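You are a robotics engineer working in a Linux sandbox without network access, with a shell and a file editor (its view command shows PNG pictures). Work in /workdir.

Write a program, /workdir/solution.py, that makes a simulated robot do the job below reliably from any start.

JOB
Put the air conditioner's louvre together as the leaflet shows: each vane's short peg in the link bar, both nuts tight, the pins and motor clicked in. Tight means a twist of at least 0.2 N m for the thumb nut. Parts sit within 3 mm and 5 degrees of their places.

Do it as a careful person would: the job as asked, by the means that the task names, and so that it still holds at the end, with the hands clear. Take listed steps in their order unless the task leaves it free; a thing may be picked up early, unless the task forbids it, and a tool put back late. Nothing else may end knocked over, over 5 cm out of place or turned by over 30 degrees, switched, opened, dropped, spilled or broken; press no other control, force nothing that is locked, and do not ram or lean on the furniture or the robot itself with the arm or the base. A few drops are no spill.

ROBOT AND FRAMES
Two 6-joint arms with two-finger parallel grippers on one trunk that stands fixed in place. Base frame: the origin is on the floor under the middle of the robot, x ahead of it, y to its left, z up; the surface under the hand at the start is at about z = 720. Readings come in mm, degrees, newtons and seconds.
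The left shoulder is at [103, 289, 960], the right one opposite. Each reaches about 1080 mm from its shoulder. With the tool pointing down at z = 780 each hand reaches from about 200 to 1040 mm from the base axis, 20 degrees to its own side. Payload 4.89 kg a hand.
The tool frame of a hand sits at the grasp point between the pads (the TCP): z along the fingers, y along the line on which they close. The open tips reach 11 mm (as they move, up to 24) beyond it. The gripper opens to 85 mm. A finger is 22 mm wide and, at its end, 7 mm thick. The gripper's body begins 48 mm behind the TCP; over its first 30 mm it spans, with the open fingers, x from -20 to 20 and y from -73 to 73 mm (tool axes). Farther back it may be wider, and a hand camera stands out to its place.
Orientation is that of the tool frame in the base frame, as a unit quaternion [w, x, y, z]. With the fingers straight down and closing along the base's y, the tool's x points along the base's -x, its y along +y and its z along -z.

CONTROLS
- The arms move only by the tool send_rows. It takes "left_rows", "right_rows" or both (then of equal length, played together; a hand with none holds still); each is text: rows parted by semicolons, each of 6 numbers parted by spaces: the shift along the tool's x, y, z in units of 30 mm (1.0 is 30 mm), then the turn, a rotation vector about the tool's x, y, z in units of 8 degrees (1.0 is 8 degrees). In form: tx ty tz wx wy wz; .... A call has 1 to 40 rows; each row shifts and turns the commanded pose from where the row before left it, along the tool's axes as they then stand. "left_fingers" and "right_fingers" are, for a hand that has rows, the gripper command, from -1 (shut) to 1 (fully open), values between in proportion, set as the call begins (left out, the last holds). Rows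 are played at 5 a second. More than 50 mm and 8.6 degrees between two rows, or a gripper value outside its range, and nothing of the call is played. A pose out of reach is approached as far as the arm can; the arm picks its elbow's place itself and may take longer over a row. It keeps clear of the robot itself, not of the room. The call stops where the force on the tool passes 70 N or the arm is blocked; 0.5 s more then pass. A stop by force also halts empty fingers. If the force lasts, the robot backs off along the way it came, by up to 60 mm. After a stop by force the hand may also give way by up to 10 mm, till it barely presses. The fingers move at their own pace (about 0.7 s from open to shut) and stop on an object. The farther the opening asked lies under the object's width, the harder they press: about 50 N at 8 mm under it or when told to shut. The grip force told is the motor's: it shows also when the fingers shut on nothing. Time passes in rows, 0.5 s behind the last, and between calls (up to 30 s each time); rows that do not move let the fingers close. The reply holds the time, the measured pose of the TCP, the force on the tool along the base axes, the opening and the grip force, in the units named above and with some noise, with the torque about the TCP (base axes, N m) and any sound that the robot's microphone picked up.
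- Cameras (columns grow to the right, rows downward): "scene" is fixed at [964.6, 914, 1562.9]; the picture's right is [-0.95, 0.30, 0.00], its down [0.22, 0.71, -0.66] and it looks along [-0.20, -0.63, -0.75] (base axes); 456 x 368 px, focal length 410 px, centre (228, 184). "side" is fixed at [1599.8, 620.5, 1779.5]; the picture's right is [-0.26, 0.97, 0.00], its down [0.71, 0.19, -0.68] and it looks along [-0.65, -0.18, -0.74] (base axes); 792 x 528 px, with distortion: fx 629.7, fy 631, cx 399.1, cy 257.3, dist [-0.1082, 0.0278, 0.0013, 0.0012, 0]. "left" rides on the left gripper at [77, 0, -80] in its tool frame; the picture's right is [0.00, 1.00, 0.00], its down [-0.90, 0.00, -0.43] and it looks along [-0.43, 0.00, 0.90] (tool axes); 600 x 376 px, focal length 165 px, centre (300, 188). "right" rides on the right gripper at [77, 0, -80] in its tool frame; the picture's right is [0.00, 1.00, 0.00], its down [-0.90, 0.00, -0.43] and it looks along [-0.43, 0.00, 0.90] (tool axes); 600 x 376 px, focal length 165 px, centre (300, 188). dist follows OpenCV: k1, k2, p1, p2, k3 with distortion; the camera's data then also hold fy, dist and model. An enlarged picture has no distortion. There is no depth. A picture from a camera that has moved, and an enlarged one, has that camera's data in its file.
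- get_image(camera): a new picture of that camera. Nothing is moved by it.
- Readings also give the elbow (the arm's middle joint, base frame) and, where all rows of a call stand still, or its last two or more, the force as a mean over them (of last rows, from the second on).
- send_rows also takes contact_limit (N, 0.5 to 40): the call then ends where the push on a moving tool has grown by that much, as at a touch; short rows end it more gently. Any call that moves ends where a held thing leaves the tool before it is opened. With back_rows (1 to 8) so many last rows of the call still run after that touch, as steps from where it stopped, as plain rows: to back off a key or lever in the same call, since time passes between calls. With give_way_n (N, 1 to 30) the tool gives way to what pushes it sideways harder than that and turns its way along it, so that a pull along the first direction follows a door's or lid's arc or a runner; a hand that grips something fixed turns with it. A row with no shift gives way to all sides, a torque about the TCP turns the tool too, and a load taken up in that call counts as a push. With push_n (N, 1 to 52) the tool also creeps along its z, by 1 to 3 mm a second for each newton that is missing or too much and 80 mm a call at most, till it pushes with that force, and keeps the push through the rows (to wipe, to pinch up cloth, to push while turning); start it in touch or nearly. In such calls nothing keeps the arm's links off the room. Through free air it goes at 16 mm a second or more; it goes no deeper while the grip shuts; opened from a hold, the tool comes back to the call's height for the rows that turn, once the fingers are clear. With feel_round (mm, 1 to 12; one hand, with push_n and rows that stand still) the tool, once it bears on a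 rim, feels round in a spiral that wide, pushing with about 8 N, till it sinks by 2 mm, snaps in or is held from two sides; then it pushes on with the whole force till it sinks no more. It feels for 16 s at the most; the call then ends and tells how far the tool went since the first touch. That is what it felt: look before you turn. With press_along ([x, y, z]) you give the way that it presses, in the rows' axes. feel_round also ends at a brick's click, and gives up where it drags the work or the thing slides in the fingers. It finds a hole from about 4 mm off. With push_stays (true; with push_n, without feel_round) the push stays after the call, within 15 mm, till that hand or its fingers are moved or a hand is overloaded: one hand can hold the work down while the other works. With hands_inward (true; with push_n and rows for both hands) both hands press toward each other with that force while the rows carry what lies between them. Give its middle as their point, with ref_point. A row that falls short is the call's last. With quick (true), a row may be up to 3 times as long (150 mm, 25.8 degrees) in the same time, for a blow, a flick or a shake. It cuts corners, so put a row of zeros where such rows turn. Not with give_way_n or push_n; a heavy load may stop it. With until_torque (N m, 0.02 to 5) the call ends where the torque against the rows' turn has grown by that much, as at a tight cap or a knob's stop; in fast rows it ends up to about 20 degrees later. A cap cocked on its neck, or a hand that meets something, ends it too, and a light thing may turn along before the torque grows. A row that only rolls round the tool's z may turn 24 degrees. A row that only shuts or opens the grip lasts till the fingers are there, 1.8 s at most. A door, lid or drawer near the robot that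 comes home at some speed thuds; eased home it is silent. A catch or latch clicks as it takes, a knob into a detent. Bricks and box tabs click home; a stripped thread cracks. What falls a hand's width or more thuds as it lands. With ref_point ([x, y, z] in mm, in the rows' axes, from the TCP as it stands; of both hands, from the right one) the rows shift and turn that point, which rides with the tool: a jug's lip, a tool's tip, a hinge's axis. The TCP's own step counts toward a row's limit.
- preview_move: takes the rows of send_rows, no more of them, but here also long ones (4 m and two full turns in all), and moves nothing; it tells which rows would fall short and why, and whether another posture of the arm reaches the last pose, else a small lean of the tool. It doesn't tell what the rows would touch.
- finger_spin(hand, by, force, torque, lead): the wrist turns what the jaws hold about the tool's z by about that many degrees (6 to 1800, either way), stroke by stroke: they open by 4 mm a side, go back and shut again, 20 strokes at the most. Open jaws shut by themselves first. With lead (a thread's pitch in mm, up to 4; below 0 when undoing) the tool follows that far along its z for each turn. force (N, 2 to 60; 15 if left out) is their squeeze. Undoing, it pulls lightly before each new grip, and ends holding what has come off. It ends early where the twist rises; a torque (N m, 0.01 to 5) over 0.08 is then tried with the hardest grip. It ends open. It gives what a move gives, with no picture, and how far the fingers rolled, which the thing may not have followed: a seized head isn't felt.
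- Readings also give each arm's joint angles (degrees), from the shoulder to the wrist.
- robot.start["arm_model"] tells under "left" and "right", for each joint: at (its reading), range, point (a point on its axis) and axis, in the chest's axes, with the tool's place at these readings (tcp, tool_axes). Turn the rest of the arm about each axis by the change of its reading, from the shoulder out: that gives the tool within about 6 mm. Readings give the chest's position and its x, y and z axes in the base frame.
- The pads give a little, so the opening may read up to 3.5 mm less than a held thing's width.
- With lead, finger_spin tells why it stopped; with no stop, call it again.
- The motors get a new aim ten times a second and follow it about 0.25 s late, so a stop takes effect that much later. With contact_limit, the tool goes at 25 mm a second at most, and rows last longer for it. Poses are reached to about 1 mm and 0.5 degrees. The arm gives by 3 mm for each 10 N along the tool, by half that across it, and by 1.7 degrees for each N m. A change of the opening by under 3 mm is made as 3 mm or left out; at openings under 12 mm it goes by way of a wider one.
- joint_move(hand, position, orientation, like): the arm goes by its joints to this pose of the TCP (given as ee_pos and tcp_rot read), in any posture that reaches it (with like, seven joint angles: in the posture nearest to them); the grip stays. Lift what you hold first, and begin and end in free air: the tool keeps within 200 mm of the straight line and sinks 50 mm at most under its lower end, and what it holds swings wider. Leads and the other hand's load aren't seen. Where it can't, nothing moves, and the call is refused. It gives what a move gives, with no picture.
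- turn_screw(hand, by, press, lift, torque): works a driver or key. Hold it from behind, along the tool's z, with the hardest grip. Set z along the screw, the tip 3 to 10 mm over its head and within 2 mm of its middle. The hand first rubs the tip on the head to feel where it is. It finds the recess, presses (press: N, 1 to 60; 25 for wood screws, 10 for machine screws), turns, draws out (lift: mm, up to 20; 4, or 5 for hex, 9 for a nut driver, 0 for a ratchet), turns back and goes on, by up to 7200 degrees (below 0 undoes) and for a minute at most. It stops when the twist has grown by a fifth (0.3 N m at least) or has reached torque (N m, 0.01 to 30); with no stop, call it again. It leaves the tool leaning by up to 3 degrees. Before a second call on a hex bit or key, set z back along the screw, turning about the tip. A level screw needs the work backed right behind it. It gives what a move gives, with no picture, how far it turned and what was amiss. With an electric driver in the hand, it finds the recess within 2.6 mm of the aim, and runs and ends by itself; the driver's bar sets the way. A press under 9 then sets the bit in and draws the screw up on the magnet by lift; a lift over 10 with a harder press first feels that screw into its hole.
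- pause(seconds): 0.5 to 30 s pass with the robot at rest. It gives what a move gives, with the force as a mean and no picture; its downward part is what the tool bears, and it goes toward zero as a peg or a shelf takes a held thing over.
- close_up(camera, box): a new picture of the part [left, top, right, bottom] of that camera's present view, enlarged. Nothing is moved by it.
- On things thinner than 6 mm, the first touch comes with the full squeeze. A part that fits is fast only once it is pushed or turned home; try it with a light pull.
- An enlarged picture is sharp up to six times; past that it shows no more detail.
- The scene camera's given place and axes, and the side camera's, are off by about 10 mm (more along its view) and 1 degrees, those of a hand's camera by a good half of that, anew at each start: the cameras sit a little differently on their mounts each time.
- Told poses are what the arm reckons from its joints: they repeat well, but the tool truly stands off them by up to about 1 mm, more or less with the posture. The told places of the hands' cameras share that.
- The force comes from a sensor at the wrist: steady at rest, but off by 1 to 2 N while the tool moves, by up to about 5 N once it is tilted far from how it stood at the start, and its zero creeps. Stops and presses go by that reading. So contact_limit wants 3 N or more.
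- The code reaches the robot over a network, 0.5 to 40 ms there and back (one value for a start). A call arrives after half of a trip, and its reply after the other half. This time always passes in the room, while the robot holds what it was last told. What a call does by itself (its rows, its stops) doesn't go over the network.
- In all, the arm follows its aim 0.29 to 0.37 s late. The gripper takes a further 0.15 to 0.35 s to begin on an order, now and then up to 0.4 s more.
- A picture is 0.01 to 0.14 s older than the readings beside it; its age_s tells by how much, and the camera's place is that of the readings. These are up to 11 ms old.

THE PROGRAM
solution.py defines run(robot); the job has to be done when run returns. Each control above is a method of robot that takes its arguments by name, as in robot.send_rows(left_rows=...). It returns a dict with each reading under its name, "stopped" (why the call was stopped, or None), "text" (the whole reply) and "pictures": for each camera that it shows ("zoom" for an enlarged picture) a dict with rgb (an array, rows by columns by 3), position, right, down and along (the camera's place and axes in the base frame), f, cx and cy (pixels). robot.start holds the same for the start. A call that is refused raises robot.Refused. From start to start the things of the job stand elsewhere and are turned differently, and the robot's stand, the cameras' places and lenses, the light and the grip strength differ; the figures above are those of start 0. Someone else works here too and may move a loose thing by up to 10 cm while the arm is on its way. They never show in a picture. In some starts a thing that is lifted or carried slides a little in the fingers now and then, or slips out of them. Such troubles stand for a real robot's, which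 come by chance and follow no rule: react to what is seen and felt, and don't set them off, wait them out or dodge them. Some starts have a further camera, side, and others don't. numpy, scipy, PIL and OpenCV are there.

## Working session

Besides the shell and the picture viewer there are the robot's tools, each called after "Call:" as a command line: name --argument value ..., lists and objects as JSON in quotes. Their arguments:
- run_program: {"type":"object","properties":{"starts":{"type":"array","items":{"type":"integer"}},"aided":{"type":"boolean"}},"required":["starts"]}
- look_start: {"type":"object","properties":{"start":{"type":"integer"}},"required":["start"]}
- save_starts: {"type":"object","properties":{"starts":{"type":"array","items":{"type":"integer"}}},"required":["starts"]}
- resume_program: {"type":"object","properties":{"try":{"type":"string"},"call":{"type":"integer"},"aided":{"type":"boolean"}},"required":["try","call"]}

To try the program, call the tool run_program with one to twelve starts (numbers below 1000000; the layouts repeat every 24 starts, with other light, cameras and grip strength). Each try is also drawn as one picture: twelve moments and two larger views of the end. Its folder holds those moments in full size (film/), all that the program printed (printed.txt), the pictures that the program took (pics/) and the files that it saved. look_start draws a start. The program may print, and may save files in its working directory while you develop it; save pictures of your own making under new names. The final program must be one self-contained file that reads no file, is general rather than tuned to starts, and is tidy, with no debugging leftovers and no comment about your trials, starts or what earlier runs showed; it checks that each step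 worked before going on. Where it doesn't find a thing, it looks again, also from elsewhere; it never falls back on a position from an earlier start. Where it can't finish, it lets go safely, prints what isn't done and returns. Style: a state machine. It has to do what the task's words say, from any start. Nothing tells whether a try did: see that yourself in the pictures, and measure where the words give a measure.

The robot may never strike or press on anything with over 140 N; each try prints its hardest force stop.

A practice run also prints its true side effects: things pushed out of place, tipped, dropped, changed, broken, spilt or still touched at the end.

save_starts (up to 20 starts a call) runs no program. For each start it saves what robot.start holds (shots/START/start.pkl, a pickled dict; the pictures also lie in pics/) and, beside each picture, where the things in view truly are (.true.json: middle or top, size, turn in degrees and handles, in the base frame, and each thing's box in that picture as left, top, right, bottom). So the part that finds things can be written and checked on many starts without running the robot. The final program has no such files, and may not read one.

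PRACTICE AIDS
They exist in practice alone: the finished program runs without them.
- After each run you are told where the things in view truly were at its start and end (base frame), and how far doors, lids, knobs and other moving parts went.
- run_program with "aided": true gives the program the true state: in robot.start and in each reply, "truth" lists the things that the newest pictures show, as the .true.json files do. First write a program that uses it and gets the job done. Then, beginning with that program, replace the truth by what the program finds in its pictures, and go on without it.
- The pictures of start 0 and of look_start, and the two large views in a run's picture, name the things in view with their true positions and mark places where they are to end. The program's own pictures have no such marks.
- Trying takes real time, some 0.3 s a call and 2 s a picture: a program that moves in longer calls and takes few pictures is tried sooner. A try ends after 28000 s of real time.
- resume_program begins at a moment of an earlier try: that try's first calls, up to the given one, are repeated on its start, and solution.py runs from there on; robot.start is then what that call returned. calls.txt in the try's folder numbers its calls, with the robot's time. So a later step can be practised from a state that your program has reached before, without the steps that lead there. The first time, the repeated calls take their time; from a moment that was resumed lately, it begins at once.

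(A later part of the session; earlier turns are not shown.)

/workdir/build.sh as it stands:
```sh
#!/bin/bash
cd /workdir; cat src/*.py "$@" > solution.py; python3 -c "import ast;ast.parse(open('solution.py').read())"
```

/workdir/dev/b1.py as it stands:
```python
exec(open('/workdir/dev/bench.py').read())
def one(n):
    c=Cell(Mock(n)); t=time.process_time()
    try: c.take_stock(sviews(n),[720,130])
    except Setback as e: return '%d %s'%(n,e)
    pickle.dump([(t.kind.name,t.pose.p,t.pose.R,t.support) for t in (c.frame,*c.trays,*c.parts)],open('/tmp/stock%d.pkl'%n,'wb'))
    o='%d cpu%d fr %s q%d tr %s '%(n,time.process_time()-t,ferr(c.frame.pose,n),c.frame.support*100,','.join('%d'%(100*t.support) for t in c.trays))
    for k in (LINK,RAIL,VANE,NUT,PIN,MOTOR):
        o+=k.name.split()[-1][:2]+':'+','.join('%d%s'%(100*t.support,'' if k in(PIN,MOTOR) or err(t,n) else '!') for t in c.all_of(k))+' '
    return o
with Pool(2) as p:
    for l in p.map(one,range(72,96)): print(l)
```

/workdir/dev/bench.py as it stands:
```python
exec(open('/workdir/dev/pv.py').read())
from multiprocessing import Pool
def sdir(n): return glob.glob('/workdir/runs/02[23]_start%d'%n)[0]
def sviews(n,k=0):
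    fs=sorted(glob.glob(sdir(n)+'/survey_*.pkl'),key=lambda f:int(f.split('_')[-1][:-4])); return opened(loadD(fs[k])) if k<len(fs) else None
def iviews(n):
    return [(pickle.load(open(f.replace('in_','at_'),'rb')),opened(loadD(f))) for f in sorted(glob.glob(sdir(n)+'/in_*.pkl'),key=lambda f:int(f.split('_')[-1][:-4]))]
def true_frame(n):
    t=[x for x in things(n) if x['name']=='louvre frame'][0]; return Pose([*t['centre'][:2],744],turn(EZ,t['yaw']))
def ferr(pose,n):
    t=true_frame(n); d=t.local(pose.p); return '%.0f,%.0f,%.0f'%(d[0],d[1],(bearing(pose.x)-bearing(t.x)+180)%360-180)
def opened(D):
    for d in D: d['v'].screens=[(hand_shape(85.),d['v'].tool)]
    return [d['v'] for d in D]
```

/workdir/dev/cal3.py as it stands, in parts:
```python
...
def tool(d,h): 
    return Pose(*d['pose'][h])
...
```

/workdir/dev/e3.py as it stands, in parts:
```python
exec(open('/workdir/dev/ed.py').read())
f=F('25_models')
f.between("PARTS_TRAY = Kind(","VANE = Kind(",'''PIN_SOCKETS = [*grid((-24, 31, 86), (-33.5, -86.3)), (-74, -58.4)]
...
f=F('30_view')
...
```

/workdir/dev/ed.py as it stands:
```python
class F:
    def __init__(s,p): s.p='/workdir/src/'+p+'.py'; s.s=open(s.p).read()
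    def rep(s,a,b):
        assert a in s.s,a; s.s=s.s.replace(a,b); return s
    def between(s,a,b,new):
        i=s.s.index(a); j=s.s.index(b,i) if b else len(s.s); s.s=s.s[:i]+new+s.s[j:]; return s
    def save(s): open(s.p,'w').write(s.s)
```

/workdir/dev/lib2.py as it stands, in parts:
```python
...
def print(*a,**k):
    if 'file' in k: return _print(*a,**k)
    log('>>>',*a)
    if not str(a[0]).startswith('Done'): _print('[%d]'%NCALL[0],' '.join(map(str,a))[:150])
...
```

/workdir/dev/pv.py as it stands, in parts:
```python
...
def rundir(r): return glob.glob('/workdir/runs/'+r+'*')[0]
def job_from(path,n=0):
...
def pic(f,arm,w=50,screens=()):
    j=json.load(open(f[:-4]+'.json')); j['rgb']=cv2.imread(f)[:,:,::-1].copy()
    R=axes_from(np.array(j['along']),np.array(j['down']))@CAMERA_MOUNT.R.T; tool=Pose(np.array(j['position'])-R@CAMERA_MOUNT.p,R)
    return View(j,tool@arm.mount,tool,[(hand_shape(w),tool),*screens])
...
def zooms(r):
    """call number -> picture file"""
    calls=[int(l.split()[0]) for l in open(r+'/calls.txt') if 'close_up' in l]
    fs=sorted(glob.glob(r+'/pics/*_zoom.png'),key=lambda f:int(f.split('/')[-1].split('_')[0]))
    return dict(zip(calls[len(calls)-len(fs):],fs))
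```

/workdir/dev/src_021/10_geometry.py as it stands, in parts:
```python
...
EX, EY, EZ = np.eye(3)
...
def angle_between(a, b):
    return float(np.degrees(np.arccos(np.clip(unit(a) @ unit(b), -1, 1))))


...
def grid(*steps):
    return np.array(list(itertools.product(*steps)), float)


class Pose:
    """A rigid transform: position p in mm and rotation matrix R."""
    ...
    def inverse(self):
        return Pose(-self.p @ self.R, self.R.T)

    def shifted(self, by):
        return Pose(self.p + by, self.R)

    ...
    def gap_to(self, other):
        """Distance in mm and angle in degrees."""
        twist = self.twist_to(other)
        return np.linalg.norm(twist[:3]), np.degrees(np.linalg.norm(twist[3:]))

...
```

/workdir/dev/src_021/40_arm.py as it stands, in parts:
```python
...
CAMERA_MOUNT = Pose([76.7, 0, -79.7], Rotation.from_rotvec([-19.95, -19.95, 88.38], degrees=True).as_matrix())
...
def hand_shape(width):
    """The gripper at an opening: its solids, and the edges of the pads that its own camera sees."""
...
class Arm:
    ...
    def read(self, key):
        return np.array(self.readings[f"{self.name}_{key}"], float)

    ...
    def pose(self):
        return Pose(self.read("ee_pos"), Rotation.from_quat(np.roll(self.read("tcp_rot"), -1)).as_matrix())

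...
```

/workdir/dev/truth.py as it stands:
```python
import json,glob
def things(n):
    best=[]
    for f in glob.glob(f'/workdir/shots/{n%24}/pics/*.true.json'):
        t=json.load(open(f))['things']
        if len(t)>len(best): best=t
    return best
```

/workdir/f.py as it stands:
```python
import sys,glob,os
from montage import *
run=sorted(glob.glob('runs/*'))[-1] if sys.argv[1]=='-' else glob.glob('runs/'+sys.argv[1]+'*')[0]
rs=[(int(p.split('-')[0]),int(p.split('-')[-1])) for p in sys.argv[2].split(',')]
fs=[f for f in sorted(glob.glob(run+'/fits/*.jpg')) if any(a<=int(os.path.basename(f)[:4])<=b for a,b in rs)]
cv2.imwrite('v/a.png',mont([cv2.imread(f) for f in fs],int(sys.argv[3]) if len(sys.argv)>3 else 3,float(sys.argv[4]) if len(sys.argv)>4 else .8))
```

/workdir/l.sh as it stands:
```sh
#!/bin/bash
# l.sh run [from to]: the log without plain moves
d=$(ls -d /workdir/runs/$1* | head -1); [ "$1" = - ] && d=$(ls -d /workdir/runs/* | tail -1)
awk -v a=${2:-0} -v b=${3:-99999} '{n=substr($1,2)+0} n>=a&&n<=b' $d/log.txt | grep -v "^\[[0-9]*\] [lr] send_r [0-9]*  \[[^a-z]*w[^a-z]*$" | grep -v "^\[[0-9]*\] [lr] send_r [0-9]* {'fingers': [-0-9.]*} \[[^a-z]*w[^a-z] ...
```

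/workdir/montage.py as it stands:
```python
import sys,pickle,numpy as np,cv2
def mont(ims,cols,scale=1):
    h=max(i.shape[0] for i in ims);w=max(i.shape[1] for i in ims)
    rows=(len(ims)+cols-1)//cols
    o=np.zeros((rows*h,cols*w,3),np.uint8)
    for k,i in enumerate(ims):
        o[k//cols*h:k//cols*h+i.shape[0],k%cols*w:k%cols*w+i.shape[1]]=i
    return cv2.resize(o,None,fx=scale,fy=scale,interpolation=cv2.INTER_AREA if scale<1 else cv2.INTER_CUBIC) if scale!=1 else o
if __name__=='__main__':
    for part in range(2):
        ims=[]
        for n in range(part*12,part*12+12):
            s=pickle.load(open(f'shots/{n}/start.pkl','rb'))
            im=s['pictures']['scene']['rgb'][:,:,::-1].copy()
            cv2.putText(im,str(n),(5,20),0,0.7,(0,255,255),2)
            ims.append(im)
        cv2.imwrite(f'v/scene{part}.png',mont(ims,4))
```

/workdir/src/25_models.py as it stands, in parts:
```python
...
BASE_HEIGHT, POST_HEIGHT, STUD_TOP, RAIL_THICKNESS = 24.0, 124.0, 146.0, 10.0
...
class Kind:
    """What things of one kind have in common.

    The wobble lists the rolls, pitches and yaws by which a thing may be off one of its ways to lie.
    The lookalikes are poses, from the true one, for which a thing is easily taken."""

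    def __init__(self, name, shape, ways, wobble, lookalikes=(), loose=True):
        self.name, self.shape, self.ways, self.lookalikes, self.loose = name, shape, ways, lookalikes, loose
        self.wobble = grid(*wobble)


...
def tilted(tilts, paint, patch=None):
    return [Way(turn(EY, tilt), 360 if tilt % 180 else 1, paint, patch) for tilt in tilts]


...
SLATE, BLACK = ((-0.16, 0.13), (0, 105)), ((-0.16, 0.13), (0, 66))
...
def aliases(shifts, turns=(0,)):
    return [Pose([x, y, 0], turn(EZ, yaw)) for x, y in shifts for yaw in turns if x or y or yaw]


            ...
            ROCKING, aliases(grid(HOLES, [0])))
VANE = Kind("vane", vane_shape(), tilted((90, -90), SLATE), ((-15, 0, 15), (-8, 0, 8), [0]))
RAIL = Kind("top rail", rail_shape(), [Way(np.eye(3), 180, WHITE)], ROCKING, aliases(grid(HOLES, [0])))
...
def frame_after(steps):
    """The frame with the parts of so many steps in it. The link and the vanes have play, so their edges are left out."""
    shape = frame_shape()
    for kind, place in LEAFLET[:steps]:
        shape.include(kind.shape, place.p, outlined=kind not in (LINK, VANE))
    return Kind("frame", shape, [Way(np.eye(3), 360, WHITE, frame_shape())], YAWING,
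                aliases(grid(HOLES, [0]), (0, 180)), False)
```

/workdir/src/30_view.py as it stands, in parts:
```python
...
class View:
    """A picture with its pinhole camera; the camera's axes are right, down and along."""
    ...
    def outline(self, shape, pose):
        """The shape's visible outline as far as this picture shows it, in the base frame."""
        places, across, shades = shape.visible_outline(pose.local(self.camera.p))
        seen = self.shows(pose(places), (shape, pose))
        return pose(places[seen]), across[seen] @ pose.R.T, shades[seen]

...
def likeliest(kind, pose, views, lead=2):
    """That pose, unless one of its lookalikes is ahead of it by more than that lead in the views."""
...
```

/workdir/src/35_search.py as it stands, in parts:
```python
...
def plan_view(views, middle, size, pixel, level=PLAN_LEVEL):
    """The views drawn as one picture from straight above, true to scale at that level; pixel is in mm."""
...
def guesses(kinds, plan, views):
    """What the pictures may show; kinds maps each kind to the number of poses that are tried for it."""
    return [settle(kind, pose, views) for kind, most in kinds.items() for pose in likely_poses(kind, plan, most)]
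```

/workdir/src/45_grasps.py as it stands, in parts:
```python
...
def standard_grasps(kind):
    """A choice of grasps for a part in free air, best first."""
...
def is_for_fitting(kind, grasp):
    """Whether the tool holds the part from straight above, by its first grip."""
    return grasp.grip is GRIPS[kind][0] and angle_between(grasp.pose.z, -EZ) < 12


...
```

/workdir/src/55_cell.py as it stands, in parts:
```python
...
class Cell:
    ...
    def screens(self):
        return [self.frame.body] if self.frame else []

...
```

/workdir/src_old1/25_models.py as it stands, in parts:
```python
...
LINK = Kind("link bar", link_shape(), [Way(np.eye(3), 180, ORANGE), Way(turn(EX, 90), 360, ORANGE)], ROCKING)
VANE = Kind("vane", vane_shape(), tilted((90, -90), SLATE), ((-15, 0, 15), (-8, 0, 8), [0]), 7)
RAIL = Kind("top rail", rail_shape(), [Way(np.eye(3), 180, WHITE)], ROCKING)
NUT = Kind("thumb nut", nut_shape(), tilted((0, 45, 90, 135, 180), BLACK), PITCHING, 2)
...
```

View /workdir/v/a.png

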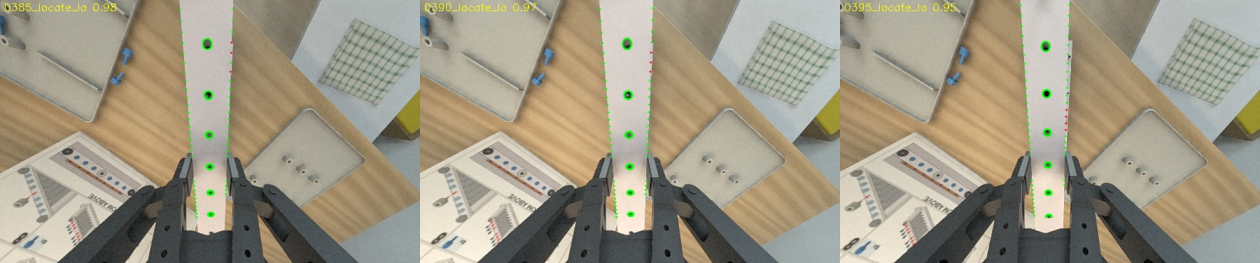

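```bash
cd /workdir; python3 - <<'EOF'
import cv2,numpy as np
d='runs/028_start100/fits/'
ims=[cv2.resize(cv2.imread(d+f),None,fx=1.3,fy=1.3) for f in ('0375_frame.jpg','0377_frame.jpg','0433_frame.jpg','0435_frame.jpg')]
cv2.imwrite('v/a.png',np.vstack([np.hstack(ims[:2]),np.hstack(ims[2:])]))
EOF
cat src/30_view.py | sed -n 1,174p; sed -n 1,60p src/35_search.py
```

```text
# ---------------------------------------------------------------- pictures and edge fitting

class View:
    """A picture with its pinhole camera; the camera's axes are right, down and along."""

    def __init__(self, picture, camera, tool=None, screens=()):
        self.rgb = picture["rgb"]
        self.camera, self.tool = camera, tool
        self.f = picture["f"]
        self.centre = np.array([picture["cx"], picture["cy"]]) - 0.5
        self.screens = list(screens)        # (shape, pose) of what may stand in the way
        self.smooth = cv2.GaussianBlur(np.float32(self.rgb), (0, 0), 0.7)
        self.valid = np.pad(np.ones(np.subtract(self.rgb.shape[:2], 8), bool), 4)
        self.maps = {}

    def project(self, points):
        seen = self.camera.local(points)
        return self.centre + self.f * seen[..., :2] / np.maximum(seen[..., 2:], 1e-3)

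    def rays(self, pixels):
        flat = (np.asarray(pixels, float) - self.centre) / self.f
        return np.concatenate([flat, np.ones_like(flat[..., :1])], -1) @ self.camera.R.T

    def on_level(self, pixels, z):
        rays = self.rays(pixels)
        return self.camera.p + rays * (z - self.camera.p[2]) / np.minimum(rays[..., 2:], -1e-3)

    def shows(self, points, owner=(None, None)):
        """Which points are in the picture and not screened; the body that owns them does not count as a screen."""
        pixels = self.project(points)
        seen = np.all((pixels > 3) & (pixels < np.subtract(self.rgb.shape[1::-1], 4)), axis=1)
        rays = unit(points - self.camera.p)
        for shape, pose in self.screens:
            centre, radius = shape.bounds
            centre = pose(centre) - self.camera.p
            behind = seen & (centre @ centre - np.maximum(rays @ centre, 0) ** 2 < radius ** 2)
            if behind.any() and not (shape is owner[0] and np.linalg.norm(pose.p - owner[1].p) < 15):
                seen[behind] = ~shape.hides(pose.local(self.camera.p), pose.local(points[behind]), 0.6)
        return seen

    def outline(self, shape, pose):
        """The shape's visible outline as far as this picture shows it, in the base frame."""
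        places, across, shades = shape.visible_outline(pose.local(self.camera.p))
        seen = self.shows(pose(places), (shape, pose))
        return pose(places[seen]), across[seen] @ pose.R.T, shades[seen]

    def contrast_across(self, places, across, shades, reach):
        """Edge strength on a line across each sample, a pixel a step, and the mm that a step stands for."""
        pixels = self.project(places)
        normals = unit((across @ self.camera.R)[:, :2])
        per_pixel = 1 / ((self.project(places + across * 0.01) - pixels) * normals).sum(1) * 0.01
        half = int(np.clip(np.ceil(reach / np.median(per_pixel)), 2, 60))
        line = pixels[:, None] + np.arange(-half - 2, half + 3)[:, None] * normals[:, None]
        along = normals[:, None, ::-1] * [1, -1]
        colours = sum(cv2.remap(self.smooth, (line + side * along).astype(np.float32), None, cv2.INTER_LINEAR,
                                borderMode=cv2.BORDER_REPLICATE) for side in (-1.2, 0, 1.2)) / 3
        slopes = (colours[:, 2:] - colours[:, :-2]) / 2
        strength = np.sqrt((slopes ** 2).mean(2)) / (colours.mean((1, 2))[:, None] + 25)
        strength[shades[:, None] * slopes.sum(2) > 0] = 0
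        return strength, per_pixel

    def match(self, shape, pose, reach):
        """For each visible sample the edge that it most likely belongs to, within reach mm.

        Rows hold the place, the direction across, the offset along it in mm, the mm a pixel
        and how clear the edge is (0 to 1)."""
        places, across, shades = self.outline(shape, pose)
        if len(places) == 0:
            return np.zeros((0, 9))
        strength, per_pixel = self.contrast_across(places, across, shades, reach)
        before, peak, after = strength[:, :-2], strength[:, 1:-1], strength[:, 2:]
        half = peak.shape[1] // 2
        steps = np.arange(-half, half + 1)
        appeal = np.sqrt(peak) * ((peak >= before) & (peak > after)) * np.exp(-(steps / half) ** 2)
        rows, best = np.arange(len(places)), appeal.argmax(1)
        before, peak, after = before[rows, best], peak[rows, best], after[rows, best]
        fraction = np.clip((after - before) / np.maximum(4 * peak - 2 * (before + after), 1e-9), -0.5, 0.5)
        clear = np.clip((peak - FAINT_EDGE) / (CLEAR_EDGE - FAINT_EDGE), 0, 1) * (appeal[rows, best] > 0)
        return np.column_stack([places, across, (steps[best] + fraction) * per_pixel, per_pixel, clear])

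    def edge_maps(self, tolerance):
        """For each of the directions, how clear an edge across it is within tolerance pixels (0 to 255)."""
        if tolerance in self.maps:
            return self.maps[tolerance]
        du, dv = (cv2.Sobel(self.smooth, cv2.CV_32F, *order, scale=1 / 8) for order in ((1, 0), (0, 1)))
        light = (cv2.blur(self.smooth.mean(2), (7, 7)) + 25) ** 2
        uu, uv, vv = ((a * b).mean(2) / light for a, b in ((du, du), (du, dv), (dv, dv)))
        disc = cv2.getStructuringElement(cv2.MORPH_ELLIPSE, (2 * tolerance + 1,) * 2)
        maps = []
        for angle in np.arange(DIRECTIONS) * 2 * np.pi / DIRECTIONS:
            excess = (uu - vv) * np.float32(np.cos(angle)) + 2 * uv * np.float32(np.sin(angle)) - 0.6 * (uu + vv)
            clear = np.clip((np.sqrt(np.maximum(excess / 0.4, 0)) - FAINT_EDGE) / CLEAR_EDGE, 0, 1) * self.valid
            maps.append(cv2.blur(cv2.dilate(np.uint8(255 * clear), disc), (tolerance + 1 | 1,) * 2))
        return self.maps.setdefault(tolerance, np.array(maps))

    def layers(self, across):
        """Which of the edge maps belongs to each of these directions."""
        normals = across @ self.camera.R
        return np.round(np.arctan2(normals[:, 1], normals[:, 0]) / np.pi * DIRECTIONS).astype(int) % DIRECTIONS

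    def sample(self, maps, layers, places, shifts):
        """The mean of the maps at the places, for each shift of them."""
        seen = (self.camera.local(places) + (shifts @ self.camera.R)[:, None]).astype(np.float32)
        u, v = (np.clip(self.centre[i] + 0.5 + self.f * seen[..., i] / seen[..., 2], 0, maps.shape[2 - i] - 1)
                .astype(np.int32) for i in (0, 1))
        return maps[layers, v, u].mean(1) / 255

    def agreement(self, shape, pose, shifts, tolerance):
        """How well the shape's edges lie on the picture's (0 to 1), for each shift of the pose."""
        places, across, _ = self.outline(shape, pose)
        if len(places) < 12:
            return np.zeros(len(shifts))
        return self.sample(self.edge_maps(tolerance), self.layers(evenly(across, 90)), evenly(places, 90), shifts)


def twist_slopes(matches, pose):
    """How far each matched sample moves across its edge for a twist of the pose."""
    places, across = pose.local(matches[:, :3]), matches[:, 3:6] @ pose.R
    return np.hstack([across, np.cross(places, across)])


def robust_step(slopes, matches, reach, pull, stiffness):
    """Least squares that disregards stray matches and is drawn toward pull; gives step and information."""
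    offsets, per_pixel, clear = matches[:, 6:].T
    step = np.zeros(slopes.shape[1])
    for tolerance in (1.0, 0.6, 0.4, 0.3):
        scale = np.maximum(reach * tolerance, per_pixel * 0.8)
        weights = clear / (1 + ((offsets - slopes @ step) / scale) ** 2) ** 2 / (per_pixel ** 2 + 0.04)
        information = slopes.T @ (slopes * weights[:, None]) + stiffness
        step = np.linalg.solve(information, slopes.T @ (weights * offsets) + stiffness @ pull)
    return step, information


def borne_out(matches):
    """For each sample how clear an edge lies right where it is (0 to 1)."""
    offsets, per_pixel, clear = matches[:, 6:].T
    return np.sqrt(clear) * (np.abs(offsets) < 0.35 + 0.8 * per_pixel)


def support(shape, pose, views):
    """The share of the shape's visible outline that the views bear out."""
    scores = borne_out(np.vstack([view.match(shape, pose, 0.5) for view in views]))
    return float(scores.mean()) if len(scores) >= 12 else 0.0


def balance(shape, pose, views):
    """How far the samples that are borne out outweigh those that are not."""
    return sum((borne_out(view.match(shape, pose, 0.5)) - 0.4).sum() for view in views)


def likeliest(kind, pose, views, lead=2):
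    """That pose, unless one of its lookalikes is ahead of it by more than that lead in the views."""
    rivals = [(balance(kind.shape, pose @ other, views), pose @ other) for other in kind.lookalikes]
    if not rivals:
        return pose
    best, rival = max(rivals, key=lambda option: option[0])
    return rival if best > balance(kind.shape, pose, views) + lead else pose


def fit(shape, start, views, reaches, slack, anchor=None):
    """The pose near start at which the shape's edges lie on those of the views, and its support.

    The slack tells how far start may be off: mm along and degrees about its own axes, or those of the anchor."""
    link = (anchor or start).inverse() @ start
    transfer = np.block([[link.R, np.cross(link.p, link.R.T).T], [np.zeros((3, 3)), link.R]])
    stiffness = transfer.T @ np.diag(1 / np.r_[slack[:3], np.radians(slack[3:])] ** 2) @ transfer
    pose = start
    for reach in reaches:
        matches = np.vstack([view.match(shape, pose, reach) for view in views])
        step, _ = robust_step(twist_slopes(matches, pose), matches, reach, pose.twist_to(start), stiffness)
        pose = pose.nudged(step)
    return pose, support(shape, pose, views)


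# ---------------------------------------------------------------- finding things on the table

PLAN_LEVEL = TABLE + 16
FINE = (3, 2.2, 1.5, 1, 0.8, 0.6, 0.5, 0.4)     # how far edges are looked for, round by round
LOOSE, STANDING = (8, 8, 8, 15, 15, 15), (10, 10, 0.02, 0.05, 0.05, 5)       # how far a pose may be off
ON_TABLE, IN_FRAME = (3, 3, 0.5, 0.03, 0.03, 1), (1.5, 1.5, 3, 2, 2, 4)
ON_PIVOTS = (0.2, 0.2, 0.3, 0.2, 0.2, 6)
IN_HAND, IN_OTHER_HAND = (4, 0.5, 4, 5, 10, 5), (1, 1, 1, 1.5, 1.5, 1.5)
DOUBTFUL, FAIR, SURE = 0.45, 0.62, 0.7      # shares of a thing's outline that the pictures bear out


def plan_view(views, middle, size, pixel, level=PLAN_LEVEL):
    """The views drawn as one picture from straight above, true to scale at that level; pixel is in mm."""
    height, (columns, rows) = 1e4, (np.array(size) / pixel).astype(int)
    camera = Pose([*middle[:2], level + height], np.diag([1.0, -1.0, -1.0]))
    plan = dict(rgb=np.zeros((rows, columns, 3), np.uint8), f=height / pixel, cx=columns / 2, cy=rows / 2)
    places = View(plan, camera).on_level(np.mgrid[:rows, :columns][::-1].transpose(1, 2, 0), level)
    nearest, source = np.full((rows, columns), np.inf), np.zeros((rows, columns), np.uint8)
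    for number, view in enumerate(views, 1):
        coarse = places[::4, ::4]
        shown = view.shows(coarse.reshape(-1, 3)).reshape(coarse.shape[:2]).astype(np.uint8)
        shown = cv2.resize(cv2.erode(shown, np.ones((3, 3))), (columns, rows), interpolation=cv2.INTER_NEAREST)
        distance = np.where(shown, np.linalg.norm(places - view.camera.p, axis=2), np.inf)
        shrink = pixel * view.f / (view.camera.p[2] - level)
        rgb = cv2.GaussianBlur(view.rgb, (0, 0), max(0.35 * shrink, 0.1))
        better = distance < nearest
        plan["rgb"][better] = cv2.remap(rgb, view.project(places).astype(np.float32), None, cv2.INTER_CUBIC)[better]
        nearest[better], source[better] = distance[better], number
    plan = View(plan, camera)
    plan.valid &= (source > 0) & (cv2.morphologyEx(source, cv2.MORPH_GRADIENT, np.ones((7, 7))) == 0)
    return plan


def paint_map(colours, paint):
    """How well each of the colours fits that paint (0 to 1)."""
    red, green, blue = np.moveaxis(colours, -1, 0)
    measures = ((red - blue) / (red + blue + 20), 0.05), ((red + green + blue) / 3, 25)
    return np.prod([np.clip(np.minimum(measure - low, high - measure) / soft + 0.7, 0, 1)
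                    for (measure, soft), (low, high) in zip(measures, paint)], axis=0)


@functools.lru_cache(None)
def template(kind, way):
    """A thing that lies that way, as seen from above and from the middle of its paint.

    Gives its pose, its edge samples, the directions across them, places on the paint and places just beside it."""
    patch = way.patch or kind.shape
    centre, radius = patch.bounds
    pose = Pose(-way.rotation @ centre, way.rotation)
    eye, steps = pose.local(1e4 * EZ), np.linspace(-radius - 5, radius + 5, 90)
    places = grid(steps, steps, [0])
    on, near, beside = (patch.hides(eye, pose.local(places - 2 * radius * EZ), swell) for swell in (-0.8, 2, 5))
    samples, across, _ = kind.shape.visible_outline(eye)
    pose = pose.shifted(-np.median(pose(samples)[:, 2]) * EZ)
    return (pose, evenly(pose(samples), 90), evenly(across @ pose.R.T, 90),
            evenly(places[on], 23), evenly(places[beside & ~near], 23))
```

View /workdir/v/a.png

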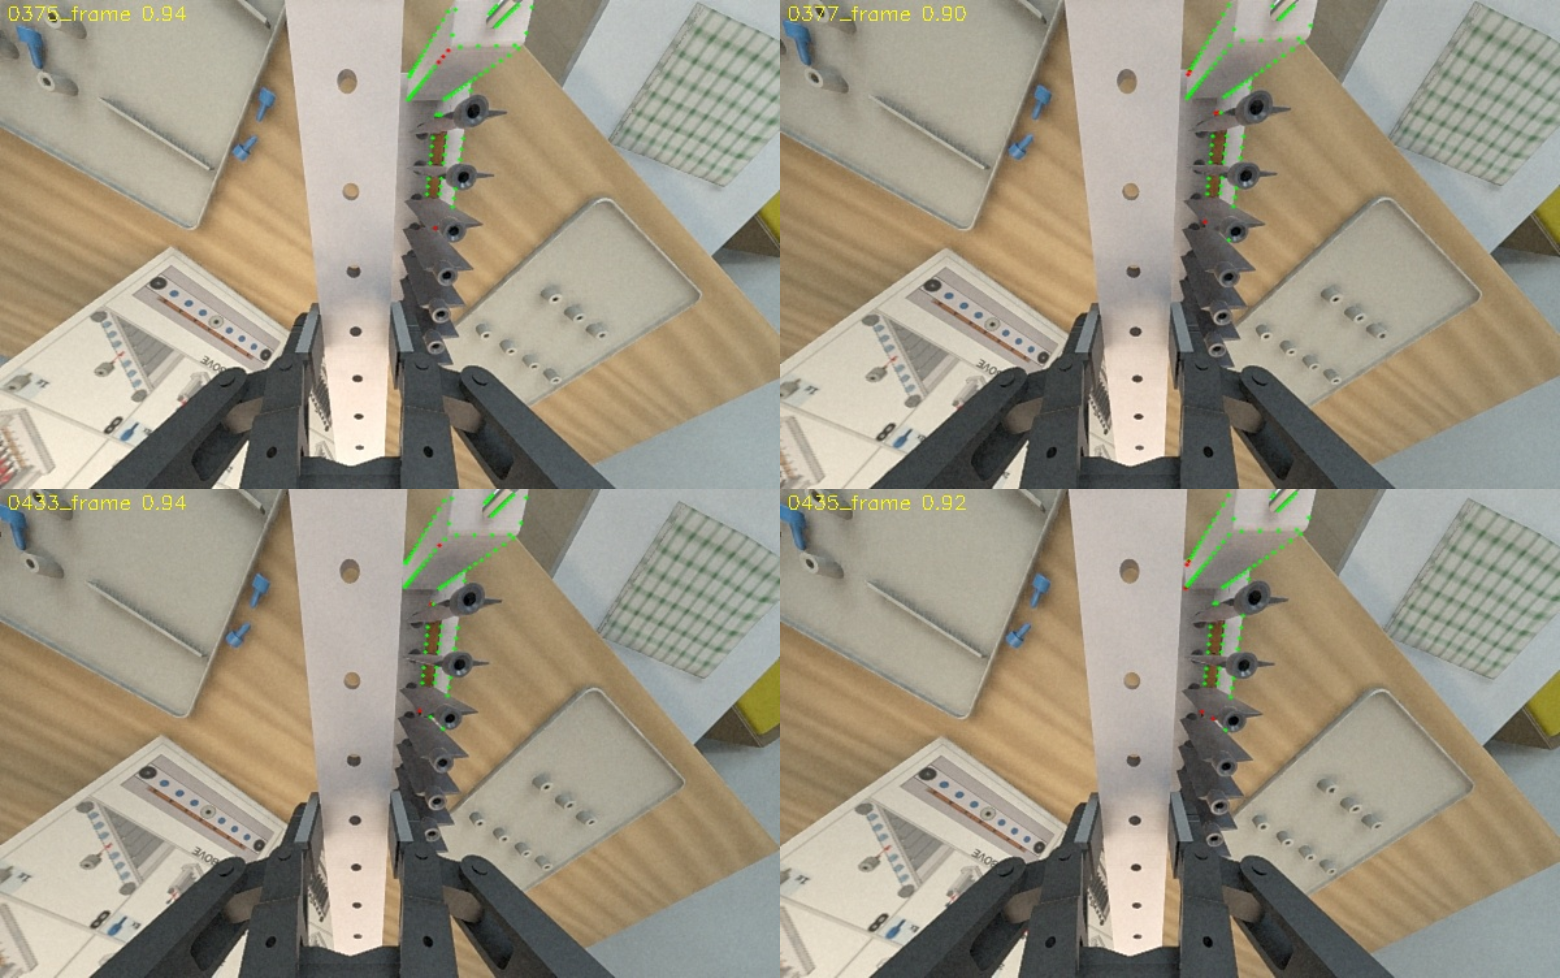

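```bash
cd /workdir; ./build.sh; cat > dev/t8.py <<'EOF'
exec(open('/workdir/dev/world.py').read())
fr=frame_after(8).shape; g=[g for g in standard_grasps(RAIL) if is_for_fitting(RAIL,g)]
print([(np.round(x.tips,1)) for x in g])
g=g[0]; F0=Pose()
for h in (41,80,120):
  for back in (0,60,120):
    o=''
    for aside in (65,90,120,150):
        seat=Pose([0,0,POST_HEIGHT]); tool=seat@g.pose; tool=tool.shifted(aside*EY+h*EZ-back*tool.x); cam=tool@CAMERA_MOUNT
        v=View(dict(rgb=np.zeros((376,600,3),np.uint8),f=165.2,cx=300,cy=188),cam,tool,[(hand_shape(34.0),tool),(RAIL.shape,tool@g.pose.inverse())])
        P=v.outline(fr,F0)[0]; s=np.sign(tool.x[0]); top=P[P[:,2]>100]
        o+=' | aside %d front %d rear %d all %d d %d'%(aside,(top[:,0]*s>100).sum(),(top[:,0]*s<-100).sum(),len(P),np.linalg.norm(cam.p-[-137*s,0,130]))
    print(h,back,o)
EOF
python3 dev/t8.py
```

```text
[array([ 0., -0., -3.]), array([ 0., -0., -3.])]
41 0  | aside 65 front 13 rear 0 all 65 d 261 | aside 90 front 14 rear 0 all 112 d 268 | aside 120 front 14 rear 0 all 159 d 279 | aside 150 front 14 rear 0 all 170 d 294
41 60  | aside 65 front 0 rear 2 all 30 d 214 | aside 90 front 0 rear 4 all 92 d 223 | aside 120 front 0 rear 9 all 138 d 237 | aside 150 front 0 rear 28 all 166 d 253
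41 120  | aside 65 front 0 rear 48 all 90 d 177 | aside 90 front 0 rear 49 all 136 d 187 | aside 120 front 0 rear 48 all 168 d 203 | aside 150 front 0 rear 48 all 171 d 222
80 0  | aside 65 front 49 rear 0 all 82 d 283 | aside 90 front 48 rear 0 all 149 d 290 | aside 120 front 48 rear 0 all 205 d 300 | aside 150 front 48 rear 0 all 213 d 313
80 60  | aside 65 front 0 rear 8 all 24 d 241 | aside 90 front 0 rear 34 all 134 d 249 | aside 120 front 0 rear 37 all 177 d 261 | aside 150 front 0 rear 49 all 196 d 276
80 120  | aside 65 front 0 rear 48 all 72 d 208 | aside 90 front 0 rear 49 all 140 d 217 | aside 120 front 0 rear 48 all 173 d 231 | aside 150 front 0 rear 48 all 177 d 248
120 0  | aside 65 front 49 rear 0 all 77 d 309 | aside 90 front 49 rear 5 all 125 d 315 | aside 120 front 48 rear 11 all 226 d 325 | aside 150 front 48 rear 11 all 229 d 337
120 60  | aside 65 front 0 rear 12 all 31 d 271 | aside 90 front 0 rear 47 all 126 d 278 | aside 120 front 0 rear 48 all 209 d 289 | aside 150 front 0 rear 49 all 215 d 303
120 120  | aside 65 front 0 rear 48 all 67 d 242 | aside 90 front 0 rear 49 all 117 d 250 | aside 120 front 0 rear 48 all 183 d 262 | aside 150 front 0 rear 48 all 184 d 277
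```

```bash
cd /workdir; W=160 ./l.sh 028_start102 362 400; python3 f.py 028_start102 366-392 4 0.65
```

```text
[362] inspected [1015.69 365.26 738.33] vane 1013,365,741/90 q60
[362] pick left grip1 slant 75 tips [-4.7 -2.6 121.3] lean 19 open 28 cost 58 [1013.16 365.97 741.92] cpu 2.2
[362] == take step 7 t747
[364] fit pick_up vane q0.65 d [-0.35 0.77 0.08] [-0.4 -2.04 -0.06]
[366] l send_r 10 {cl: 4.0} [1003.2 290.4 758.6] w28.1 F [-0.8 -0.8 1.2] 
[368] l send_r 5 {cl: 20} [1003.4 290.6 778.4] w14.9 F [-0.8 -0.9 0.4] 
[370] fit locate_load vane q0.59 d [-0.54 -0.13 0.34] [-1.33 0.12 0.05]
[370] == carry step 7 t764 left grip1 slant 74 tips [-4.7 -2.4 121.4]
[372] fit locate_load vane q0.58 d [-0.36 -0.13 0.62] [-4.97 -0.12 1.29]
[374] fit locate_load vane q0.45 d [1.93 -0.05 -0.61] [-0.07 0.04 0.29]
[374] >>> Setback: the vane is not seen in the left hand
[374] == recover step 7 t774 left grip1 slant 74 tips [-4. -2.5 121.9]
[374] == carry step 7 t774 left grip1 slant 74 tips [-4. -2.5 121.9]
[377] fit locate_load vane q0.59 d [-0.17 -0.04 0.23] [-0.86 -0.02 0.28]
[379] fit locate_load vane q0.48 d [2.08 0.3 -0.7 ] [0.25 0.11 0.08]
[381] r send_r 10 {cl: 4.0} [530. -84.8 810.6] w52.1 F [-0.6 -1.6 -0.3] 
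[384] >>> Setback: the fingers did not get hold of the vane
[384] == recover step 7 t792 left grip1 slant 74 tips [-3.8 -2.8 119.9]
[384] == carry step 7 t792 left grip1 slant 74 tips [-3.8 -2.8 119.9]
[387] fit locate_load vane q0.46 d [-3.51 -0.34 2.14] [3.94 -0.18 -3.01]
[389] fit locate_load vane q0.34 d [5.46 0.1 3.01] [-0.15 14.21 0.74]
[389] >>> Setback: the vane is not seen in the left hand
[389] == recover step 7 t800 left grip1 slant 74 tips [-3.3 -1.4 123.9]
[391] r send_r 13 {cl: 5.0} [558.1 -115.1 891.1] w52.3 F [-0.3 -0.3 -1.6] 
[391] == carry step 7 t805 left grip1 slant 74 tips [-3.3 -1.4 123.9]
[394] l send_r 13 {cl: 4.0} [464. 76.2 764.5] w14.4 F [-0.2 -0.9 1.1] STOP row 13 touch; the comma 
[396] == plan step 7 t822
[396] == choose step 7 t822
[400] inspected [399.76 31.56 739.82] vane 400,34,729/90 q87
[400] pick right grip2 slant 89 tips [4.8 1.3 -12.8] lean 0 open 14 cost 31 [400.1 34.88 729.95] cpu 1.6
[400] == take step 7 t826
```

View /workdir/v/a.png

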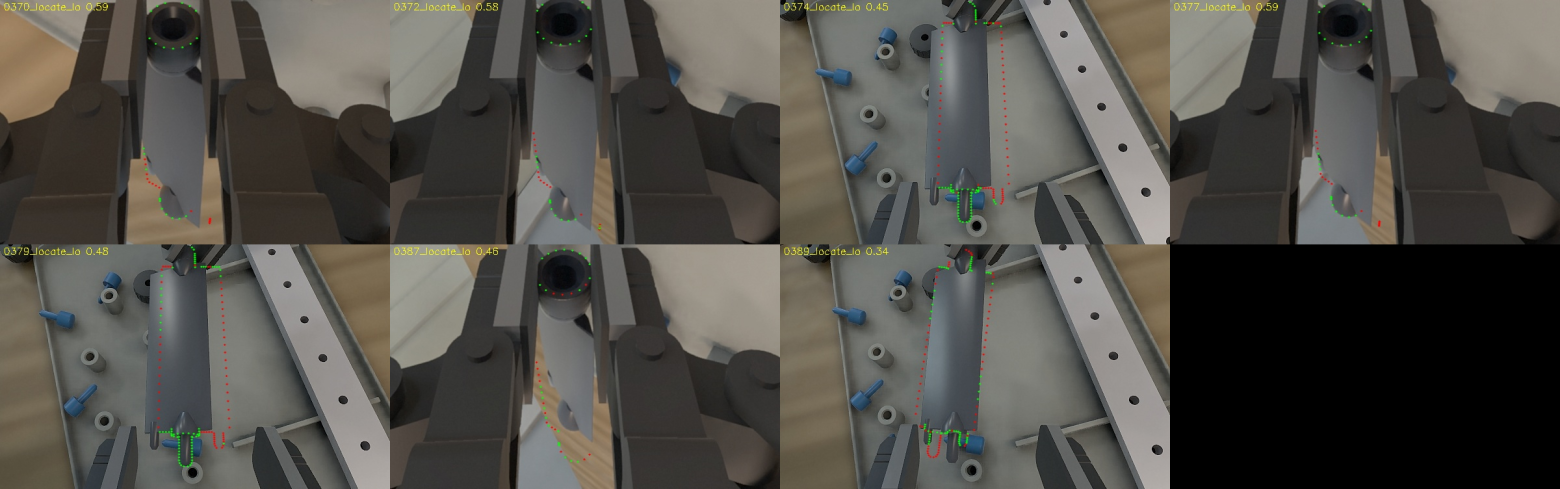

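```bash
cd /workdir; sed -n 60,181p src/35_search.py; W=200 ./l.sh 028_start102 345 362 | grep -v "send_r\|fit "; python3 f.py 028_start102 350-364 3 0.8
```

```text
def likely_poses(kind, plan, most):
    """The poses at which the plan looks most like a thing of that kind."""
    centre, radius = kind.shape.bounds
    pixel = (plan.camera.p[2] - PLAN_LEVEL) / plan.f
    tolerance = int(np.ceil((0.8 + radius / 70) / pixel))
    margin = int((radius + 25) / pixel)
    edges = [np.int16(layer) - cv2.blur(layer, (int(20 / pixel),) * 2) for layer in plan.edge_maps(tolerance)]
    paints = list({way.paint for way in kind.ways})
    maps = np.pad(edges + [np.int16(255 * paint_map(plan.smooth, paint) * plan.valid) for paint in paints],
                  ((0, 0), (margin,) * 2, (margin,) * 2))
    strides = np.array([1, maps.shape[2], maps[0].size])

    def mean_at(seeds, places, layers):
        offsets = np.round(places[:, :2] * [1, -1] / pixel) @ strides[:2] + layers * strides[2]
        return maps.take(offsets.astype(int)[:, None] + seeds).sum(0, dtype=np.int16) / (255 * len(places))

    found = []
    for way in kind.ways:
        paint = DIRECTIONS + paints.index(way.paint)
        seeds = np.argwhere(cv2.blur(maps[paint], (3, 3))[::tolerance, ::tolerance] > 100) @ strides[1::-1] * tolerance
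        for yaw in np.arange(0, way.period, np.degrees(1.5 * tolerance * pixel / radius)):
            turned = Pose(R=turn(EZ, yaw))
            pose, *places = template(kind, way)
            samples, across, on, beside = map(turned, places)
            layers = plan.layers(across)
            hopeful = seeds[mean_at(seeds, on[::3], paint) > 0.45]
            hopeful = hopeful[mean_at(hopeful, samples[::7], layers[::7]) > 0.05]
            scores = (mean_at(hopeful, samples, layers) * mean_at(hopeful, on, paint)
                      * (1 - 0.6 * mean_at(hopeful, beside, paint)))
            found += [(scores[i], hopeful[i], turned, pose) for i in np.argsort(-scores)[:4 * most] if scores[i] > 0.03]
    poses = []
    for score, seed, turned, pose in sorted(found, key=lambda entry: -entry[0])[:100 * most]:
        pose = turned.shifted(plan.on_level(np.array(divmod(seed, strides[1])[::-1]) - margin, PLAN_LEVEL)) @ pose
        near = [other for other in poses if np.linalg.norm((pose(centre) - other(centre))[:2]) < 8 + 0.2 * radius]
        if len(near) < 4 and all(np.trace(pose.R.T @ other.R) < 2.7 for other in near):
            poses.append(pose)
            if len(poses) == most:
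                break
    return poses


def settle(kind, rough, views):
    """The thing that the views show at about that pose in the plan; its height and tilt are still unknown."""
    shape = kind.shape
    middle, radius = rough(shape.bounds[0]), shape.bounds[1]
    views = [view for view in views if view.shows(rough(evenly(shape.balls[:, :3], 20))).any()]
    if not views:
        return Thing(kind, rough, 0.0)
    sight = min(([*middle[:2], PLAN_LEVEL] - view.camera.p for view in views), key=np.linalg.norm)
    rises = np.arange(0, 27 if kind.loose else 1, 2.0) - height_over_table(placed(shape.balls, rough))
    aside = np.arange(-1, 2) * (0.5 + radius / 80) if kind.loose else np.arange(-14, 15, 2.0)
    shifts = (np.outer(rises, sight / sight[2])[:, None] + grid(aside, aside, [0])).reshape(-1, 3)
    axes = axes_from(EZ, np.cross(EZ, rough.z if abs(rough.z[2]) < 0.9 else rough.x))
    options = []
    for tip in Rotation.from_rotvec(kind.wobble @ axes.T, degrees=True).as_matrix():
        pose = Pose(middle + tip @ (rough.p - middle), tip @ rough.R)
        scores = sum(view.agreement(shape, pose, shifts, 2) for view in views)
        options.append((scores.max(), pose.shifted(shifts[scores.argmax()])))
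    return refit(kind, max(options, key=lambda option: option[0])[1], views)


def painted(kind, pose, views):
    """How well the views show the thing's paint where it should be (0 to 1)."""
    way = max(kind.ways, key=lambda way: way.rotation[2] @ pose.R[2])
    places = pose(evenly((way.patch or kind.shape).balls[:, :3], 40))
    pixels = [np.round(view.project(places[view.shows(places, (kind.shape, pose))])).astype(int) for view in views]
    colours = np.vstack([view.smooth[spots[:, 1], spots[:, 0]] for view, spots in zip(views, pixels)])
    return float(np.mean(paint_map(colours, way.paint))) if len(colours) else 0.0


def refit(kind, rough, views):
    """The thing that the views show within a few mm of that pose, or of one that looks like it."""
    reaches = np.array([1.5, 1.2, 1, 0.8, 0.6, 0.5, 0.4]) * (1 + min(kind.shape.bounds[1], 100 if kind.loose else 200) / 70)
    for _ in range(4 if kind.lookalikes else 1):
        pose, edges = fit(kind.shape, rough, views, reaches, LOOSE if kind.loose else STANDING)
        start, rough = rough, likeliest(kind, pose, views)
        if max(start.gap_to(rough)) < 0.4 or edges < 0.25:
            break
    sunk = height_over_table(placed(kind.shape.balls, pose)) < -6
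    return Thing(kind, pose, 0.0 if sunk else edges * min(1.0, 0.3 + painted(kind, pose, views)))


def shoved(thing, views):
    """The thing where the views show it, if it has been shoved by up to 120 mm and 40 degrees."""
    shifts, options = grid(range(-120, 121, 4), range(-120, 121, 4), [0]), []
    for yaw in range(-40, 41, 2):
        pose = Pose(thing.pose.p, turn(EZ, yaw) @ thing.pose.R)
        scores = sum(view.agreement(thing.kind.shape, pose, shifts, 3) for view in views)
        options.append((scores.max(), pose.shifted(shifts[scores.argmax()])))
    starts = [thing.pose] + [pose for _, pose in sorted(options, key=lambda option: -option[0])[:4]]
    return max((refit(thing.kind, start, views) for start in starts), key=lambda option: option.support)


def overlap(thing, other, eye):
    """The share of the thing that lies in the other one, or in line with it as seen from the eye."""
    shape, pose = other.body
    places = thing.pose(evenly(thing.kind.shape.balls[:, :3], 40))
    return shape.hides(pose.local(eye), pose.local(places + 50 * unit(places - eye)), 2.0).mean()


def distinct(guesses, views):
    """The guesses that are borne out and are not another reading of a surer one; the surest first."""
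    def evidence(thing):
        balls = placed(thing.kind.shape.balls, thing.pose)
        footprint = (np.linalg.norm(balls[:, :2] - thing.middle[:2], axis=1) + balls[:, 3]).max()
        return thing.support * footprint ** 0.3

    things = []
    for thing in sorted(guesses, key=evidence, reverse=True):
        eyes = [thing.middle + 1e4 * EZ]
        if thing.support < SURE:
            eyes += sorted((view.camera.p for view in views), key=lambda eye: np.linalg.norm(eye - thing.middle))[:2]
        rivals = [other for other in things if 0.4 < other.kind.shape.bounds[1] / thing.kind.shape.bounds[1] < 2.5]
        if thing.support > DOUBTFUL and all(overlap(thing, other, eye) < 0.6 for other in rivals for eye in eyes):
            things.append(thing)
    return things


def guesses(kinds, plan, views):
    """What the pictures may show; kinds maps each kind to the number of poses that are tried for it."""
    return [settle(kind, pose, views) for kind, most in kinds.items() for pose in likely_poses(kind, plan, most)]
[349] inspected [535.25 -184. 736. ] 
[353] inspected [446.86 -95.62 736. ] 
[357] inspected [358.46 -7.23 736. ] 
[357] == plan step 7 t735
[357] == choose step 7 t735
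[362] inspected [1015.69 365.26 738.33] vane 1013,365,741/90 q60
[362] pick left grip1 slant 75 tips [-4.7 -2.6 121.3] lean 19 open 28 cost 58 [1013.16 365.97 741.92] cpu 2.2
[362] == take step 7 t747
```

View /workdir/v/a.png

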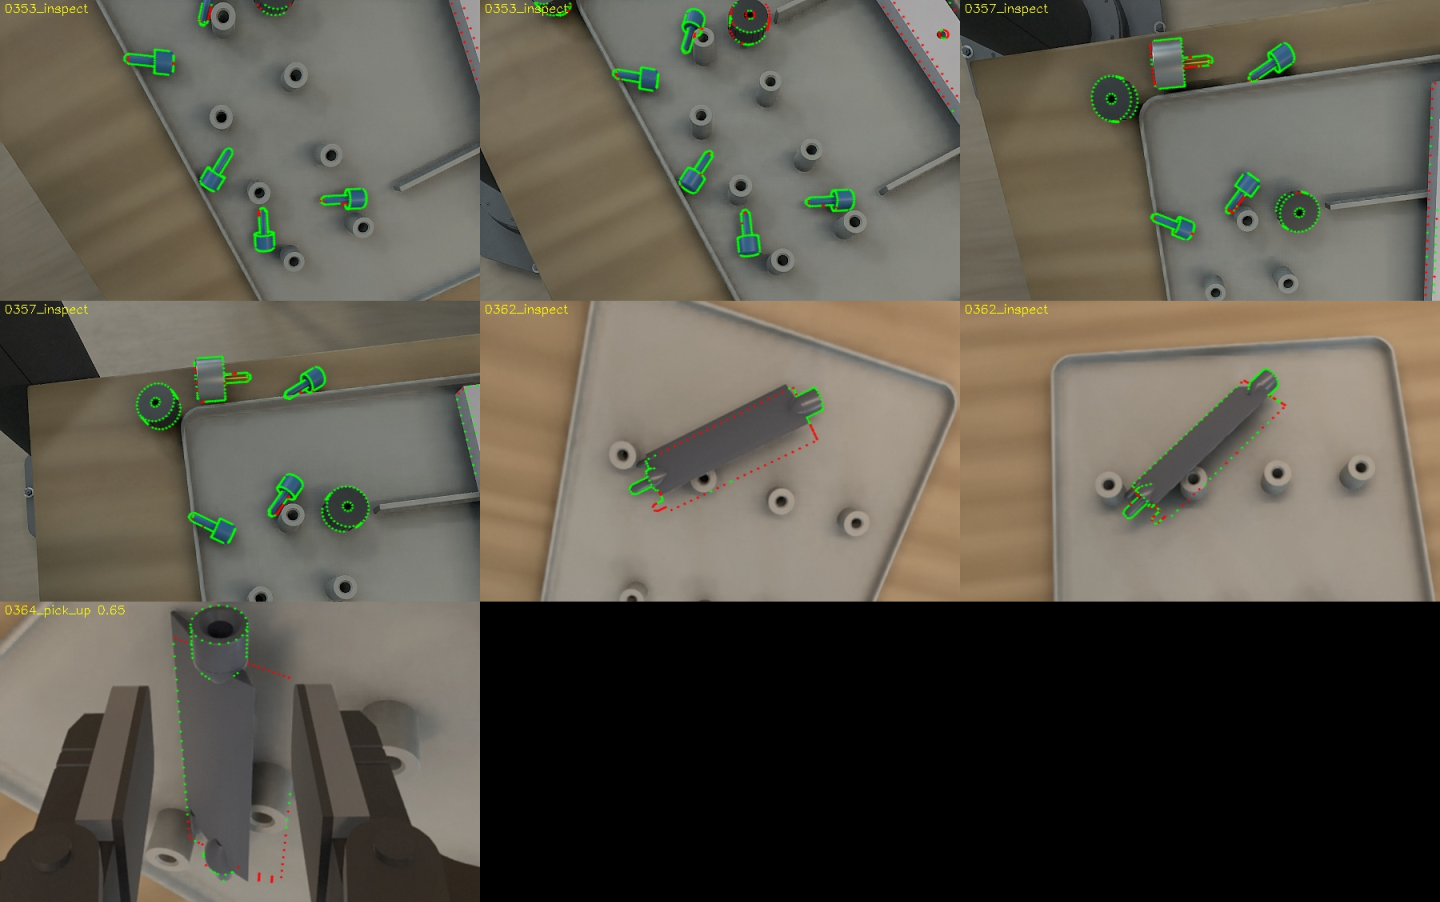

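```bash
cd /workdir; python3 dev/b1.py > /tmp/b1_old.txt 2>&1; cat > /tmp/e.py <<'EOF'
exec(open('/workdir/dev/ed.py').read())
F('25_models').rep('''    The lookalikes are poses, from the true one, for which a thing is easily taken."""

    def __init__(self, name, shape, ways, wobble, lookalikes=(), loose=True):
        self.name, self.shape, self.ways, self.lookalikes, self.loose = name, shape, ways, lookalikes, loose
        self.wobble = grid(*wobble)
''','''    The lookalikes are poses, from the true one, for which a thing is easily taken; a thing that is
    taken so gets a support within the range of doubt."""

    def __init__(self, name, shape, ways, wobble, lookalikes=(), loose=True, doubt=(0.25, 1.0)):
        self.name, self.shape, self.ways, self.lookalikes, self.loose = name, shape, ways, lookalikes, loose
        self.wobble, self.doubt = grid(*wobble), doubt
''').rep('''tilted((90, -90), SLATE), ((-15, 0, 15), (-8, 0, 8), [0]))''','''tilted((90, -90), SLATE), ((-15, 0, 15), (-8, 0, 8), [0]),
            aliases([(0, 0)], range(0, 360, 6)), doubt=(0.4, 0.78))''').save()
F('35_search').rep('''        start, rough = rough, likeliest(kind, pose, views)
        if max(start.gap_to(rough)) < 0.4 or edges < 0.25:
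            break
''','''        if not kind.doubt[0] <= edges <= kind.doubt[1]:
            break
        start, rough = rough, likeliest(kind, pose, views)
        if max(start.gap_to(rough)) < 0.4:
            break
''').save()
EOF
python3 /tmp/e.py; ./build.sh; cat > dev/t9.py <<'EOF'
exec(open('/workdir/dev/pv.py').read())
R=rundir('028_start102'); Z=zooms(R); st=max(int(f[:-4]) for f in os.listdir(R+'/states') if int(f[:-4])<=357)
j=job_from(R+'/states/%d.pkl'%st,102); c=j.cell; ks=[k for k in Z if 357<k<=362]; print(ks)
V=[pic(Z[k],c.arms[0],40,c.screens()) for k in ks]; t=time.process_time()
G=[p for v in V for p in guesses({VANE:10},plan_view([v],[1015,365],[280,280],0.8),V)]
print(sorted(round(g.support,2) for g in G),time.process_time()-t); b=max(G,key=lambda g:g.support); print(b.middle,angle_between(b.pose.y,EZ))
EOF
python3 dev/t9.py; python3 dev/b1.py > /tmp/b1_new.txt 2>&1; paste <(grep -o "^[0-9]* cpu[0-9]*\|va:[^ ]*" /tmp/b1_old.txt | paste - -) <(grep -o "cpu[0-9]*\|va:[^ ]*" /tmp/b1_new.txt | paste - -)
```

```text
Still running in the background as job /tmp/bash_jobs.1000/03ea0a4d6d1c (pid 10346).Traceback (most recent call last):
  File "/workdir/dev/t9.py", line 2, in <module>
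    R=rundir('028_start102'); Z=zooms(R); st=max(int(f[:-4]) for f in os.listdir(R+'/states') if int(f[:-4])<=357)
                                                                      ^^
NameError: name 'os' is not defined. Did you forget to import 'os'?
```

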